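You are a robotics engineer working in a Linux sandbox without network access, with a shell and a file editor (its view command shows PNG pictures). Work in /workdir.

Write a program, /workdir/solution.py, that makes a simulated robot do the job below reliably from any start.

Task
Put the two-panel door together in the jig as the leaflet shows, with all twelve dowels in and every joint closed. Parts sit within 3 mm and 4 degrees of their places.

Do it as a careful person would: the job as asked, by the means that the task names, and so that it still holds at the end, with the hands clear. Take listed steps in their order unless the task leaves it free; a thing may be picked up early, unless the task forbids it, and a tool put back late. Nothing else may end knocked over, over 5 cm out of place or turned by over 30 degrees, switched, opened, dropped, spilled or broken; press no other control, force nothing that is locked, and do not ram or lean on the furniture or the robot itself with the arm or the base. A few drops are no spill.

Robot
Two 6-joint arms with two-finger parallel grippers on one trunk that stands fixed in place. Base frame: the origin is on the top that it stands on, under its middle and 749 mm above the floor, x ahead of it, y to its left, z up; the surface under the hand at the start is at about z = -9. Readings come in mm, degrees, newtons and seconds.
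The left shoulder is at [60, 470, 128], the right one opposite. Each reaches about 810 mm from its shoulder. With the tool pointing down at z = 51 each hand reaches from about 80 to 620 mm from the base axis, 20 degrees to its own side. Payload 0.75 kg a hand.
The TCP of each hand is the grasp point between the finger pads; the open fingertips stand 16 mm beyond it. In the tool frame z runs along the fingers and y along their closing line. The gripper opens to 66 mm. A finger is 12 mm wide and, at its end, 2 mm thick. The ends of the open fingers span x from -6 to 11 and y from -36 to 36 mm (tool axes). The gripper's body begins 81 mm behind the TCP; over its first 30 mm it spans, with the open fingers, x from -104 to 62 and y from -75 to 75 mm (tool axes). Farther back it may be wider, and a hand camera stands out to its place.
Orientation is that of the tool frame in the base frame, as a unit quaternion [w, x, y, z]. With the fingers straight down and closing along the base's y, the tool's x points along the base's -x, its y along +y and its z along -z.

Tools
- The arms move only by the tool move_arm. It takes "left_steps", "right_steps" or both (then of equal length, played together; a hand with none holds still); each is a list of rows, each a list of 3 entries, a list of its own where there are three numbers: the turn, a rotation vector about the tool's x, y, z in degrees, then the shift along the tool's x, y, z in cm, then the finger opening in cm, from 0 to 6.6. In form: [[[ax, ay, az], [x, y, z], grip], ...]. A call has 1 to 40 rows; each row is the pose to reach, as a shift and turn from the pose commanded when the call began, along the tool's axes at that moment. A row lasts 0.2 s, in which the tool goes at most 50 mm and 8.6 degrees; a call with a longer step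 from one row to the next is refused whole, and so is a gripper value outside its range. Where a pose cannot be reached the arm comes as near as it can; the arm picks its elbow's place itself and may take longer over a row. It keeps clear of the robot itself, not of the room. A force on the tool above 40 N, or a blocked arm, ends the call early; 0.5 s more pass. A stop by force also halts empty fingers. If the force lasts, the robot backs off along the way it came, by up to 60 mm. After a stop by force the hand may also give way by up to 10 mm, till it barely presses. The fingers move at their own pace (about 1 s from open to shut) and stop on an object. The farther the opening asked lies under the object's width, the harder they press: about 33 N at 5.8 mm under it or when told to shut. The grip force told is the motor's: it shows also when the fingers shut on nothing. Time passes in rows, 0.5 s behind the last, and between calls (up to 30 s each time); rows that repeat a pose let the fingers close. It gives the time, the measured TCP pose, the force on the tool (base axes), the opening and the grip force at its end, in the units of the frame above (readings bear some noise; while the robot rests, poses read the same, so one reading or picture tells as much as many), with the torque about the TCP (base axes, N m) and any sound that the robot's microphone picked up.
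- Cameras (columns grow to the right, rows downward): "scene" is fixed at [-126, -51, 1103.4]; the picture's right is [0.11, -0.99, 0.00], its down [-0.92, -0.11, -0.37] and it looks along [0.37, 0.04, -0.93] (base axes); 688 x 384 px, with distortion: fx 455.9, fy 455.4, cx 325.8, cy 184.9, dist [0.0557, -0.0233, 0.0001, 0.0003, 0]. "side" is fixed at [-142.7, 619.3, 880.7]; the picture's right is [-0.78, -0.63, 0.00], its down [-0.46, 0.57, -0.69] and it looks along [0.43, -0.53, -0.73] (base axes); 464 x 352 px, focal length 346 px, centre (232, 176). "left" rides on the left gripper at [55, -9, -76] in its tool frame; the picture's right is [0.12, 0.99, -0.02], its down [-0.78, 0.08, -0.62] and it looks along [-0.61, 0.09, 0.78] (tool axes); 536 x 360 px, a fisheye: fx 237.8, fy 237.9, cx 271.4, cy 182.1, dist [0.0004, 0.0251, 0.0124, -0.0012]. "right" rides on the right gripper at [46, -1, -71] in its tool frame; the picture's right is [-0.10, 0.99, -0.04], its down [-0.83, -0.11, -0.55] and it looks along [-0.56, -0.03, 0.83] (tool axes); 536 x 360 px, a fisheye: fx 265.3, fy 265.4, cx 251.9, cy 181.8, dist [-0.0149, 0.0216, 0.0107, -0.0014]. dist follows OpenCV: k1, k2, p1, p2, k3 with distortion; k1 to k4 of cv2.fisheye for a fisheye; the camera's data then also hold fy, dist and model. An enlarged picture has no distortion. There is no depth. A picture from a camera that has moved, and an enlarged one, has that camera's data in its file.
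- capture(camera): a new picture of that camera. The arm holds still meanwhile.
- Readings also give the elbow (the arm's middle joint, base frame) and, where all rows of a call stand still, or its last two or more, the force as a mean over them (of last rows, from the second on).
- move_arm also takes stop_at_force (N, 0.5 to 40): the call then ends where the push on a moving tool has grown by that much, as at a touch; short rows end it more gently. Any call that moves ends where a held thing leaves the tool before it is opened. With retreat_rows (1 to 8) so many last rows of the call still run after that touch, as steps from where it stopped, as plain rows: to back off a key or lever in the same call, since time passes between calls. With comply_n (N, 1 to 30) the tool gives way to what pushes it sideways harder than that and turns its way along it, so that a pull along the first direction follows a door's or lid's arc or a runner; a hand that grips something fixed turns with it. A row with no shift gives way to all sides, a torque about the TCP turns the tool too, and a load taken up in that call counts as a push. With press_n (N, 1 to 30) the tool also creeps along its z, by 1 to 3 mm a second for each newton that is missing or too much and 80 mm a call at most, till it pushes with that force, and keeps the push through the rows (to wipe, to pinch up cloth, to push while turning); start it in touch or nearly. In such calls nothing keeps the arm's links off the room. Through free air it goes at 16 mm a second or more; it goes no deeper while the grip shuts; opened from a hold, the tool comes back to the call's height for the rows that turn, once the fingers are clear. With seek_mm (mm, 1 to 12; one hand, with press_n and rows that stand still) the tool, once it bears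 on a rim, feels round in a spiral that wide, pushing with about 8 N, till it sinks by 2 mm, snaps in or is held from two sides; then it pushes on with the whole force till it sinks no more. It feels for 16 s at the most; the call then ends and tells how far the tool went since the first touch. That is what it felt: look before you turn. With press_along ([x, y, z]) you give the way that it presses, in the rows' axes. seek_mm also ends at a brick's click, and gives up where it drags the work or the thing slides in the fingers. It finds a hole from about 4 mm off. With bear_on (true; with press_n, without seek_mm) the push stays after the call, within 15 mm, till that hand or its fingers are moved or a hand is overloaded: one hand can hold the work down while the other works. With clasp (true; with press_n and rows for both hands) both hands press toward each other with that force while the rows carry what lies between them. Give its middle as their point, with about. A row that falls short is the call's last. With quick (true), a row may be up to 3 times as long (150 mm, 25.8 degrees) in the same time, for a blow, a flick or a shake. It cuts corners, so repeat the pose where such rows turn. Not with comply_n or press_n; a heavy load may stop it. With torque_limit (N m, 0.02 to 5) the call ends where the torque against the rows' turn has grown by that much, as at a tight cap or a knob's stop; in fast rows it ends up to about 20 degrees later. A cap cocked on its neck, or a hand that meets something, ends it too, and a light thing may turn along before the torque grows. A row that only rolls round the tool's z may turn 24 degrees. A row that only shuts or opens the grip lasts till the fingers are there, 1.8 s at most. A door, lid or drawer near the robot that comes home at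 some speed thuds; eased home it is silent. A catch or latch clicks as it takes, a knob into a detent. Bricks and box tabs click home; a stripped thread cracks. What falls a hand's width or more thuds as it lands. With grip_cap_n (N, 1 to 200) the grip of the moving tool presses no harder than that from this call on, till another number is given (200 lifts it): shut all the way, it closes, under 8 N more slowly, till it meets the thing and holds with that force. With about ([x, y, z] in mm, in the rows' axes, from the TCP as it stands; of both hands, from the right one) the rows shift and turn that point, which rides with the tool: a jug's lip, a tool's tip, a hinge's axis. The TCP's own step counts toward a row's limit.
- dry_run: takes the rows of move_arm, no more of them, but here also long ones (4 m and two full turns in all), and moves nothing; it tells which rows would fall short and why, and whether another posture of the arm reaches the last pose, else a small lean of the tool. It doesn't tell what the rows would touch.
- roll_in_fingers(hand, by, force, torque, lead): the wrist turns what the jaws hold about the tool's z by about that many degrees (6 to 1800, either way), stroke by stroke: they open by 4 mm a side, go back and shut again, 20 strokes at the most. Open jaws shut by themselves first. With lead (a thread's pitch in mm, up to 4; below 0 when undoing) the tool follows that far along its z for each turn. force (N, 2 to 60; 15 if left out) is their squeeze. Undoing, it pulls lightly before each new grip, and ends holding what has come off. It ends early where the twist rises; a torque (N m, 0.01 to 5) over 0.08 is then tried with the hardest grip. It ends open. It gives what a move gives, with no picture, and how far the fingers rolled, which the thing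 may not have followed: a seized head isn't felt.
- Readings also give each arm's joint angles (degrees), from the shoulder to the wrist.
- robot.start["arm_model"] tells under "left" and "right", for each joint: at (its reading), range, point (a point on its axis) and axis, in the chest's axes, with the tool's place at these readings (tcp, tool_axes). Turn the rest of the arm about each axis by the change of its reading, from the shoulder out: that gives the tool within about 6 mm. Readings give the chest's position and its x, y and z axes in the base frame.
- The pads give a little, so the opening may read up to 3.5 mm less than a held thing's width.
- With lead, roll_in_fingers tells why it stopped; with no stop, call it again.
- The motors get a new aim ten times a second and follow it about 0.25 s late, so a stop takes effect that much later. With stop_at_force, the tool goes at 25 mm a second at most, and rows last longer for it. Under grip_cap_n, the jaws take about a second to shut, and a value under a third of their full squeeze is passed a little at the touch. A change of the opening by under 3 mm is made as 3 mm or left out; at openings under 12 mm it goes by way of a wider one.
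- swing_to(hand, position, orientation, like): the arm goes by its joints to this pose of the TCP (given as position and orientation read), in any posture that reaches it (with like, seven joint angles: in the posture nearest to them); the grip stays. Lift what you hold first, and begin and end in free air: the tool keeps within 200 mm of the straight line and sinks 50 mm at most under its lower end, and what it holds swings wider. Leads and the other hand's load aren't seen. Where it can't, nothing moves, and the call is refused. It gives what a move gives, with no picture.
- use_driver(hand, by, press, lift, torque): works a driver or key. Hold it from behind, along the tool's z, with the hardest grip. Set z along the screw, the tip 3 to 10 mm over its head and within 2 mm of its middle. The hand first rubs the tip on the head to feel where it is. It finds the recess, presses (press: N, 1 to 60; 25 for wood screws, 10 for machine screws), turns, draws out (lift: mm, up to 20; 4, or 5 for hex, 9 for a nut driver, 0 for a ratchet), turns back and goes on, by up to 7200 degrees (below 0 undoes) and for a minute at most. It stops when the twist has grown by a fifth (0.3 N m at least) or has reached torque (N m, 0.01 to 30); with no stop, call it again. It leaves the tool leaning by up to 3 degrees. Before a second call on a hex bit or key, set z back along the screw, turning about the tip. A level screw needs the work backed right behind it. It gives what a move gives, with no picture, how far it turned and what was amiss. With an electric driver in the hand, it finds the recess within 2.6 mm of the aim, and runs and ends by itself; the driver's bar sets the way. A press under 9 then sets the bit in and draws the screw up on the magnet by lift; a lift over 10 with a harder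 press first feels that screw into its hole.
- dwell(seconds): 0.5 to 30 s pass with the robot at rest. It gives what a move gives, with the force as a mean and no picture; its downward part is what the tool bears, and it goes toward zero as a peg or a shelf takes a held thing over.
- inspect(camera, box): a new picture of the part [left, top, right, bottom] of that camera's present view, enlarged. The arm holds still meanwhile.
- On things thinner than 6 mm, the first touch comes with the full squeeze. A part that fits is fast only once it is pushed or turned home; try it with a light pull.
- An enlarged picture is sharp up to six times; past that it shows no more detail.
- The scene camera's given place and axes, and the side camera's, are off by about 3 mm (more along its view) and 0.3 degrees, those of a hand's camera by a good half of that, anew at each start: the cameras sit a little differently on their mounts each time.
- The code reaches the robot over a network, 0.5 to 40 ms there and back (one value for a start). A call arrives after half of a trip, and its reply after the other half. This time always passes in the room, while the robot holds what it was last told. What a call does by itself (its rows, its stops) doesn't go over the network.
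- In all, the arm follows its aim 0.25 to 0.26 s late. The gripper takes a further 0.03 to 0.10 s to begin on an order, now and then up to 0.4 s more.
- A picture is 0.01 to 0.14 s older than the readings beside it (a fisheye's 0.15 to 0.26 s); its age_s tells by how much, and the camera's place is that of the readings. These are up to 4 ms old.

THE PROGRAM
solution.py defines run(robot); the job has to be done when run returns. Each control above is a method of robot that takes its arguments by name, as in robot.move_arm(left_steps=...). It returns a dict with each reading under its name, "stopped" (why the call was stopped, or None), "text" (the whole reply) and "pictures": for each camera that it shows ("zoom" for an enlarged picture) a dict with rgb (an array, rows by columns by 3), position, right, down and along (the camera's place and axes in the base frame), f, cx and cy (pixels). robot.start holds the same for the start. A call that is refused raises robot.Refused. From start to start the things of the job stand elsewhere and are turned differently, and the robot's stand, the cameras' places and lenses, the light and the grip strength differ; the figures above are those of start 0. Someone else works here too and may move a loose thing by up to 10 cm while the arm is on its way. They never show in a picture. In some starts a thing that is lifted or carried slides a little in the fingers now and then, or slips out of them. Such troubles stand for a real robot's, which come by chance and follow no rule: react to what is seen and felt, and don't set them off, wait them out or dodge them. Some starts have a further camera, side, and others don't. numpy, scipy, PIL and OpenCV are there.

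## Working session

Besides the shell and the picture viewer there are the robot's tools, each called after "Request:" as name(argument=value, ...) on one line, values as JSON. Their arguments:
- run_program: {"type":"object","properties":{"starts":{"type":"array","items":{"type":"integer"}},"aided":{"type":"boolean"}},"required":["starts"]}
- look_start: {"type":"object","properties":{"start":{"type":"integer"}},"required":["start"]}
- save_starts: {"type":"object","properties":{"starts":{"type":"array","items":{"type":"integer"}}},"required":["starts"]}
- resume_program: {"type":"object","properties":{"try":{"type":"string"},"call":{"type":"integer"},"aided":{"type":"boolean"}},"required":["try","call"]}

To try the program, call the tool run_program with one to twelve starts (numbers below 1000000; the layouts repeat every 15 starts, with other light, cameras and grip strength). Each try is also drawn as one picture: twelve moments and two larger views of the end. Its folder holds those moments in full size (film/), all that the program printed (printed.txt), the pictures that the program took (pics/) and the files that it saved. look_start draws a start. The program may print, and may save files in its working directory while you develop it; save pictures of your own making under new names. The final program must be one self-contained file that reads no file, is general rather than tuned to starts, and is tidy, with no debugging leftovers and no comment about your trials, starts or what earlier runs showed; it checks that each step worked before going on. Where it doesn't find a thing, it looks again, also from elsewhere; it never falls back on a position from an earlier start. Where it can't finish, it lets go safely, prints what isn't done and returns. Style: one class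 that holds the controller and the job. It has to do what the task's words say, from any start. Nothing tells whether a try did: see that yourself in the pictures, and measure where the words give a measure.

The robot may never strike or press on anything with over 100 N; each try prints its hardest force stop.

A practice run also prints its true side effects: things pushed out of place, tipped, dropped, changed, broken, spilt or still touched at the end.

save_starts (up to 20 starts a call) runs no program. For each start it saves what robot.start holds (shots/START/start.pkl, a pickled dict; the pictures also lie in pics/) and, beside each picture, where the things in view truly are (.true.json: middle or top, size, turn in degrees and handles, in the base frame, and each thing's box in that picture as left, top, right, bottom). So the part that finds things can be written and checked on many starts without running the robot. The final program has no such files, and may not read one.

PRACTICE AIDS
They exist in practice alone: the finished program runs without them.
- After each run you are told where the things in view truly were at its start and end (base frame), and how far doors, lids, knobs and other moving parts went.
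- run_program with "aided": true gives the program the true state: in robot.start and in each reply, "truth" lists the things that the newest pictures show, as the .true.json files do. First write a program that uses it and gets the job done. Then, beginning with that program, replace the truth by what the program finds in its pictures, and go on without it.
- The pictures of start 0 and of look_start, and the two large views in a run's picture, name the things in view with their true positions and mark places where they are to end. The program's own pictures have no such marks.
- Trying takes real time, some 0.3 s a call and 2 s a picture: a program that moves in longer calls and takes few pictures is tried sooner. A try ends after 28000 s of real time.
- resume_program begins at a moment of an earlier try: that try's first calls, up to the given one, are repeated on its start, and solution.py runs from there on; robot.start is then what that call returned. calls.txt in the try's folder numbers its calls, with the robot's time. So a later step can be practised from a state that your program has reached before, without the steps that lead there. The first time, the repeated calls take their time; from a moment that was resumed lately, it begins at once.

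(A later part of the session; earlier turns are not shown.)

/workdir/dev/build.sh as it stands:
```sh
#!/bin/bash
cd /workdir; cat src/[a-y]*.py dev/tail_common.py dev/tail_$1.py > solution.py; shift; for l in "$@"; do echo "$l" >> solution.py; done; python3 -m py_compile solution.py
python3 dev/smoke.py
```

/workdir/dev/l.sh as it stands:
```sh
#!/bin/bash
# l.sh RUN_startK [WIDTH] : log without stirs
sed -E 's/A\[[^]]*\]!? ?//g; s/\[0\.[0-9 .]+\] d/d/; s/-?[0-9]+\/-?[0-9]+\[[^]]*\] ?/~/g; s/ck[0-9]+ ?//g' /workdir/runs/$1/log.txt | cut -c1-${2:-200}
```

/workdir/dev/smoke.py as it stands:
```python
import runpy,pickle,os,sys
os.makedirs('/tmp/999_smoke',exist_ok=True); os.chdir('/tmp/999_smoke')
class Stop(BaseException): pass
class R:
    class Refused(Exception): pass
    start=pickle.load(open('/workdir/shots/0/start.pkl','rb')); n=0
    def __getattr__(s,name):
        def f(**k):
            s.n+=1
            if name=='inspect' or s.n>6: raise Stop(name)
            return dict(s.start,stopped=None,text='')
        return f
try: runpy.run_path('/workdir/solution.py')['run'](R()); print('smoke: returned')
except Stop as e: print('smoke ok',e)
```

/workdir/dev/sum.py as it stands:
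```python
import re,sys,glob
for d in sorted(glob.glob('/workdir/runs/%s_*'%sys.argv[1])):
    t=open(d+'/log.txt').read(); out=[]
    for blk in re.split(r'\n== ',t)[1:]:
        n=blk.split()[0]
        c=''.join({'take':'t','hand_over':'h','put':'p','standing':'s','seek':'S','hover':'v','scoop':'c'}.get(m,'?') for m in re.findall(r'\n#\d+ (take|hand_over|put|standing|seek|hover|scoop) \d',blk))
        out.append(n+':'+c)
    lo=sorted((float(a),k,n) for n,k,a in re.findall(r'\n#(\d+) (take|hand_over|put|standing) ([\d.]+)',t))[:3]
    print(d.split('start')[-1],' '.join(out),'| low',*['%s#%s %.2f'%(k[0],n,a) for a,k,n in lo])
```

Request:
run_program(starts=[180,181,182,183,184,186,188,189,190])

```text
start 180: the simulator could not run this start; take another

start 181: the program ran to its end; ended at 4143 s after 1273 calls; force stops 0; side effects: none; picture: runs/072_start181/film.png
truly, at the start (base frame, mm): door stile middle [377.0, 22.0, 8.0], turned -98.0 degrees; door stile middle [199.0, 49.0, 8.0], turned -95.0 degrees; single-grooved rail middle [321.0, 267.0, 13.0], turned -103.0 degrees; twin-grooved rail middle [316.0, 354.0, 13.0], turned -92.0 degrees; single-grooved rail middle [334.0, 436.0, 13.0], turned -111.0 degrees; door panel middle [331.0, -344.0, 93.0], turned -95.0 degrees; door panel middle [396.0, -349.0, 93.0], turned -95.0 degrees; fluted dowel middle [201.0, -262.0, 21.0], turned -95.0 degrees; fluted dowel middle [199.0, -290.0, 21.0], turned -95.0 degrees; fluted dowel middle [197.0, -318.0, 21.0], turned -95.0 degrees; fluted dowel middle [194.0, -346.0, 21.0], turned -95.0 degrees; fluted dowel middle [192.0, -374.0, 21.0], turned -95.0 degrees; fluted dowel middle [190.0, -402.0, 21.0], turned -95.0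 degrees; fluted dowel middle [233.0, -265.0, 21.0], turned -95.0 degrees; fluted dowel middle [231.0, -293.0, 21.0], turned -95.0 degrees; fluted dowel middle [228.0, -321.0, 21.0], turned -95.0 degrees
truly, at the end (base frame, mm): door stile middle [295.0, 6.0, 27.0], turned -95.0 degrees; door stile middle [295.0, 6.0, 235.0], turned -95.0 degrees; single-grooved rail middle [309.0, 173.0, 131.0], turned -95.0 degrees; twin-grooved rail middle [295.0, 6.0, 131.0], turned -95.0 degrees; single-grooved rail middle [281.0, -161.0, 131.0], turned 85.0 degrees; door panel middle [288.0, -78.0, 130.0], turned -95.0 degrees; door panel middle [302.0, 89.0, 130.0], turned -95.0 degrees; fluted dowel middle [296.0, 15.0, 48.0], turned -126.0 degrees; fluted dowel middle [294.0, -4.0, 47.0], turned 9.0 degrees; fluted dowel middle [309.0, 182.0, 47.0], turned 34.0 degrees; fluted dowel middle [296.0, 15.0, 212.0], turned 7.0 degrees; fluted dowel middle [294.0, -4.0, 212.0], turned 24.0 degrees; fluted dowel middle [309.0, 182.0, 212.0], turned -18.0 degrees; fluted dowel middle [308.0, 163.0, 212.0], turned -18.0 degrees
done 19 real 5423 cpu 307

start 182: the simulator could not run this start; take another

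start 183: the program ran to its end; ended at 4627 s after 1412 calls; force stops 0; side effects: none; picture: runs/072_start183/film.png
truly, at the start (base frame, mm): door stile middle [378.0, 1.0, 6.0], turned -93.0 degrees; door stile middle [205.0, -15.0, 6.0], turned -91.0 degrees; single-grooved rail middle [317.0, 354.0, 11.0], turned 78.0 degrees; twin-grooved rail middle [305.0, 273.0, 11.0], turned 78.0 degrees; single-grooved rail middle [301.0, 415.0, 11.0], turned -101.0 degrees; door panel middle [337.0, -340.0, 95.0], turned -93.0 degrees; door panel middle [400.0, -343.0, 95.0], turned -93.0 degrees; fluted dowel middle [205.0, -261.0, 19.0], turned -93.0 degrees; fluted dowel middle [204.0, -290.0, 19.0], turned -93.0 degrees; fluted dowel middle [203.0, -319.0, 19.0], turned -93.0 degrees; fluted dowel middle [201.0, -349.0, 19.0], turned -93.0 degrees; fluted dowel middle [200.0, -378.0, 19.0], turned -93.0 degrees; fluted dowel middle [199.0, -408.0, 19.0], turned -93.0 degrees; fluted dowel middle [239.0, -262.0, 19.0], turned -93.0 degrees; fluted dowel middle [237.0, -291.0, 19.0], turned -93.0 degrees; fluted dowel middle [236.0, -321.0, 19.0], turned -93.0 degrees
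truly, at the end (base frame, mm): door stile middle [289.0, 7.0, 244.0], turned -92.0 degrees; door stile middle [289.0, 7.0, 25.0], turned -93.0 degrees; single-grooved rail middle [281.0, -168.0, 134.0], turned 87.0 degrees; twin-grooved rail middle [289.0, 7.0, 134.0], turned 88.0 degrees; single-grooved rail middle [296.0, 183.0, 134.0], turned -93.0 degrees; door panel middle [285.0, -80.0, 133.0], turned -93.0 degrees; door panel middle [293.0, 95.0, 133.0], turned -93.0 degrees; fluted dowel middle [289.0, 17.0, 47.0], turned -111.0 degrees; fluted dowel middle [288.0, -2.0, 47.0], turned 39.0 degrees; fluted dowel middle [289.0, 17.0, 221.0], turned -4.0 degrees; fluted dowel middle [288.0, -3.0, 219.0], turned 56.0 degrees; fluted dowel middle [297.0, 193.0, 221.0], turned 58.0 degrees
done 19 real 5515 cpu 338

start 184: the program ran to its end; ended at 4716 s after 1503 calls; force stops 0; side effects: none; picture: runs/072_start184/film.png
truly, at the start (base frame, mm): door stile middle [407.0, 44.0, 6.0], turned -105.0 degrees; door stile middle [174.0, -4.0, 7.0], turned -94.0 degrees; single-grooved rail middle [295.0, 379.0, 12.0], turned 83.0 degrees; twin-grooved rail middle [308.0, 313.0, 12.0], turned 84.0 degrees; single-grooved rail middle [317.0, 442.0, 12.0], turned -101.0 degrees; door panel middle [331.0, -323.0, 94.0], turned -93.0 degrees; door panel middle [393.0, -326.0, 94.0], turned -93.0 degrees; fluted dowel middle [200.0, -243.0, 20.0], turned -93.0 degrees; fluted dowel middle [199.0, -272.0, 20.0], turned -93.0 degrees; fluted dowel middle [197.0, -301.0, 20.0], turned -93.0 degrees; fluted dowel middle [195.0, -330.0, 20.0], turned -93.0 degrees; fluted dowel middle [194.0, -358.0, 20.0], turned -93.0 degrees; fluted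 dowel middle [192.0, -387.0, 20.0], turned -93.0 degrees; fluted dowel middle [233.0, -245.0, 20.0], turned -93.0 degrees; fluted dowel middle [231.0, -274.0, 20.0], turned -93.0 degrees; fluted dowel middle [230.0, -302.0, 20.0], turned -93.0 degrees
truly, at the end (base frame, mm): door stile middle [286.0, 25.0, 240.0], turned -93.0 degrees; door stile middle [286.0, 25.0, 26.0], turned -93.0 degrees; single-grooved rail middle [276.0, -147.0, 133.0], turned 87.0 degrees; twin-grooved rail middle [286.0, 25.0, 133.0], turned 87.0 degrees; single-grooved rail middle [296.0, 198.0, 133.0], turned -94.0 degrees; door panel middle [281.0, -62.0, 132.0], turned -93.0 degrees; door panel middle [291.0, 111.0, 132.0], turned -93.0 degrees; fluted dowel middle [287.0, 35.0, 47.0], turned -173.0 degrees; fluted dowel middle [286.0, 16.0, 47.0], turned -79.0 degrees; fluted dowel middle [297.0, 207.0, 47.0], turned 43.0 degrees; fluted dowel middle [295.0, 188.0, 47.0], turned 37.0 degrees; fluted dowel middle [277.0, -137.0, 47.0], turned -139.0 degrees; fluted dowel middle [276.0, -156.0, 47.0], turned -110.0 degrees; fluted dowel middle [286.0, 35.0, 216.0], turned -21.0 degrees; fluted dowel middle [285.0, 16.0, 216.0], turned 12.0 degrees; fluted dowel middle [296.0, 207.0, 216.0], turned 69.0 degrees
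done 19 real 5757 cpu 356

start 186: the program ran to its end; ended at 4419 s after 1362 calls; force stops 0; side effects: none; picture: runs/072_start186/film.png
truly, at the start (base frame, mm): door stile middle [406.0, 9.0, 0.0], turned -84.0 degrees; door stile middle [225.0, -41.0, 0.0], turned -96.0 degrees; single-grooved rail middle [316.0, 399.0, 5.0], turned 101.0 degrees; twin-grooved rail middle [319.0, 263.0, 5.0], turned -93.0 degrees; single-grooved rail middle [308.0, 328.0, 5.0], turned 92.0 degrees; door panel middle [375.0, -379.0, 89.0], turned -90.0 degrees; door panel middle [443.0, -379.0, 89.0], turned -90.0 degrees; fluted dowel middle [240.0, -305.0, 13.0], turned -90.0 degrees; fluted dowel middle [240.0, -335.0, 13.0], turned -90.0 degrees; fluted dowel middle [240.0, -364.0, 13.0], turned -90.0 degrees; fluted dowel middle [239.0, -393.0, 13.0], turned -90.0 degrees; fluted dowel middle [239.0, -423.0, 13.0], turned -90.0 degrees; fluted dowel middle [239.0, -452.0, 13.0], turned -90.0 degrees; fluted dowel middle [273.0, -305.0, 13.0], turned -90.0 degrees; fluted dowel middle [273.0, -335.0, 13.0], turned -90.0 degrees; fluted dowel middle [273.0, -364.0, 13.0], turned -90.0 degrees
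truly, at the end (base frame, mm): door stile middle [311.0, -33.0, 236.0], turned -90.0 degrees; door stile middle [311.0, -33.0, 19.0], turned -90.0 degrees; single-grooved rail middle [311.0, -208.0, 128.0], turned 91.0 degrees; twin-grooved rail middle [311.0, -33.0, 128.0], turned -90.0 degrees; single-grooved rail middle [311.0, 142.0, 128.0], turned -90.0 degrees; door panel middle [311.0, -121.0, 127.0], turned 90.0 degrees; door panel middle [311.0, 54.0, 127.0], turned -90.0 degrees
done 19 real 5681 cpu 332

start 188: the program ran to its end; ended at 4327 s after 1303 calls; force stops 1, the hardest at 40 N; side effects: none; picture: runs/072_start188/film.png
truly, at the start (base frame, mm): door stile middle [401.0, 5.0, 3.0], turned -93.0 degrees; door stile middle [203.0, -45.0, 3.0], turned -88.0 degrees; single-grooved rail middle [298.0, 332.0, 8.0], turned 82.0 degrees; twin-grooved rail middle [299.0, 244.0, 8.0], turned 89.0 degrees; single-grooved rail middle [309.0, 395.0, 8.0], turned -94.0 degrees; door panel middle [383.0, -370.0, 91.0], turned -89.0 degrees; door panel middle [445.0, -369.0, 91.0], turned -89.0 degrees; fluted dowel middle [247.0, -300.0, 16.0], turned -89.0 degrees; fluted dowel middle [247.0, -329.0, 16.0], turned -89.0 degrees; fluted dowel middle [248.0, -358.0, 16.0], turned -89.0 degrees; fluted dowel middle [248.0, -387.0, 16.0], turned -89.0 degrees; fluted dowel middle [248.0, -415.0, 16.0], turned -89.0 degrees; fluted dowel middle [249.0, -444.0, 16.0], turned -89.0 degrees; fluted dowel middle [281.0, -386.0, 16.0], turned -89.0 degrees; fluted dowel middle [281.0, -415.0, 16.0], turned -89.0 degrees; fluted dowel middle [282.0, -444.0, 16.0], turned -89.0 degrees
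truly, at the end (base frame, mm): door stile middle [314.0, -26.0, 22.0], turned -89.0 degrees; door stile middle [314.0, -26.0, 236.0], turned -89.0 degrees; single-grooved rail middle [311.0, 146.0, 129.0], turned -89.0 degrees; twin-grooved rail middle [314.0, -26.0, 129.0], turned -89.0 degrees; single-grooved rail middle [317.0, -199.0, 129.0], turned 91.0 degrees; door panel middle [315.0, -112.0, 128.0], turned 91.0 degrees; door panel middle [313.0, 61.0, 128.0], turned -89.0 degrees
   #952 stopped in row 2 (left hand): the force on the tool passed its limit at 40 N (the readings are from after the stop); the commanded pose is now the measured one
done 19 real 5440 cpu 304

start 189: the program ran to its end; ended at 3938 s after 1224 calls; force stops 0; side effects: none; picture: runs/072_start189/film.png
truly, at the start (base frame, mm): door stile middle [398.0, 37.0, 4.0], turned -76.0 degrees; door stile middle [178.0, 33.0, 3.0], turned -82.0 degrees; single-grooved rail middle [300.0, 277.0, 9.0], turned -68.0 degrees; twin-grooved rail middle [267.0, 340.0, 9.0], turned -72.0 degrees; single-grooved rail middle [272.0, 425.0, 9.0], turned -89.0 degrees; door panel middle [423.0, -334.0, 89.0], turned -83.0 degrees; door panel middle [488.0, -326.0, 89.0], turned -83.0 degrees; fluted dowel middle [280.0, -281.0, 17.0], turned -83.0 degrees; fluted dowel middle [283.0, -309.0, 17.0], turned -83.0 degrees; fluted dowel middle [287.0, -337.0, 17.0], turned -83.0 degrees; fluted dowel middle [290.0, -364.0, 17.0], turned -83.0 degrees; fluted dowel middle [293.0, -392.0, 17.0], turned -83.0 degrees; fluted dowel middle [297.0, -420.0, 17.0], turned -83.0 degrees; fluted dowel middle [311.0, -277.0, 17.0], turned -83.0 degrees; fluted dowel middle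 [315.0, -305.0, 17.0], turned -83.0 degrees; fluted dowel middle [318.0, -333.0, 17.0], turned -83.0 degrees
truly, at the end (base frame, mm): door stile middle [317.0, 1.0, 23.0], turned -83.0 degrees; door stile middle [317.0, 1.0, 230.0], turned -83.0 degrees; single-grooved rail middle [297.0, 167.0, 126.0], turned -84.0 degrees; twin-grooved rail middle [317.0, 1.0, 126.0], turned -83.0 degrees; single-grooved rail middle [337.0, -165.0, 126.0], turned 97.0 degrees; door panel middle [327.0, -82.0, 125.0], turned -83.0 degrees; door panel middle [307.0, 84.0, 125.0], turned -83.0 degrees; fluted dowel middle [316.0, 10.0, 43.0], turned -69.0 degrees; fluted dowel middle [318.0, -9.0, 44.0], turned -42.0 degrees; fluted dowel middle [296.0, 176.0, 43.0], turned 80.0 degrees; fluted dowel middle [298.0, 157.0, 44.0], turned 22.0 degrees; fluted dowel middle [336.0, -156.0, 43.0], turned -102.0 degrees; fluted dowel middle [338.0, -175.0, 43.0], turned 17.0 degrees; fluted dowel middle [316.0, 10.0, 207.0], turned -117.0 degrees; fluted dowel middle [318.0, -8.0, 207.0], turned -26.0 degrees; fluted dowel middle [296.0, 176.0, 207.0], turned 141.0 degrees
done 19 real 5212 cpu 260

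start 190: the program ran to its end; ended at 4525 s after 1418 calls; force stops 0; side effects: none; picture: runs/072_start190/film.png
truly, at the start (base frame, mm): door stile middle [365.0, 50.0, 5.0], turned -82.0 degrees; door stile middle [155.0, 22.0, 4.0], turned -82.0 degrees; single-grooved rail middle [267.0, 327.0, 10.0], turned -84.0 degrees; twin-grooved rail middle [253.0, 473.0, 10.0], turned -77.0 degrees; single-grooved rail middle [252.0, 407.0, 10.0], turned -84.0 degrees; door panel middle [378.0, -286.0, 89.0], turned -85.0 degrees; door panel middle [442.0, -280.0, 89.0], turned -85.0 degrees; fluted dowel middle [236.0, -229.0, 17.0], turned -85.0 degrees; fluted dowel middle [238.0, -257.0, 17.0], turned -85.0 degrees; fluted dowel middle [241.0, -284.0, 17.0], turned -85.0 degrees; fluted dowel middle [244.0, -312.0, 17.0], turned -85.0 degrees; fluted dowel middle [246.0, -339.0, 17.0], turned -85.0 degrees; fluted dowel middle [249.0, -367.0, 17.0], turned -85.0 degrees; fluted dowel middle [267.0, -226.0, 17.0], turned -85.0 degrees; fluted dowel middle [270.0, -254.0, 17.0], turned -85.0 degrees; fluted dowel middle [272.0, -281.0, 17.0], turned -85.0 degrees
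truly, at the end (base frame, mm): door stile middle [281.0, 52.0, 23.0], turned 95.0 degrees; door stile middle [280.0, 52.0, 228.0], turned -85.0 degrees; single-grooved rail middle [296.0, -113.0, 126.0], turned 96.0 degrees; twin-grooved rail middle [281.0, 51.0, 126.0], turned 95.0 degrees; single-grooved rail middle [266.0, 216.0, 126.0], turned -85.0 degrees; door panel middle [288.0, -30.0, 125.0], turned -85.0 degrees; door panel middle [273.0, 135.0, 125.0], turned -85.0 degrees; fluted dowel middle [280.0, 61.0, 43.0], turned -135.0 degrees; fluted dowel middle [282.0, 42.0, 43.0], turned -131.0 degrees; fluted dowel middle [265.0, 225.0, 43.0], turned 135.0 degrees; fluted dowel middle [266.0, 207.0, 43.0], turned 33.0 degrees; fluted dowel middle [295.0, -104.0, 43.0], turned -75.0 degrees; fluted dowel middle [297.0, -122.0, 43.0], turned -45.0 degrees; fluted dowel middle [280.0, 61.0, 206.0], turned -127.0 degrees; fluted dowel middle [281.0, 42.0, 206.0], turned -70.0 degrees; fluted dowel middle [265.0, 226.0, 206.0], turned 134.0 degrees
done 19 real 5623 cpu 315
```

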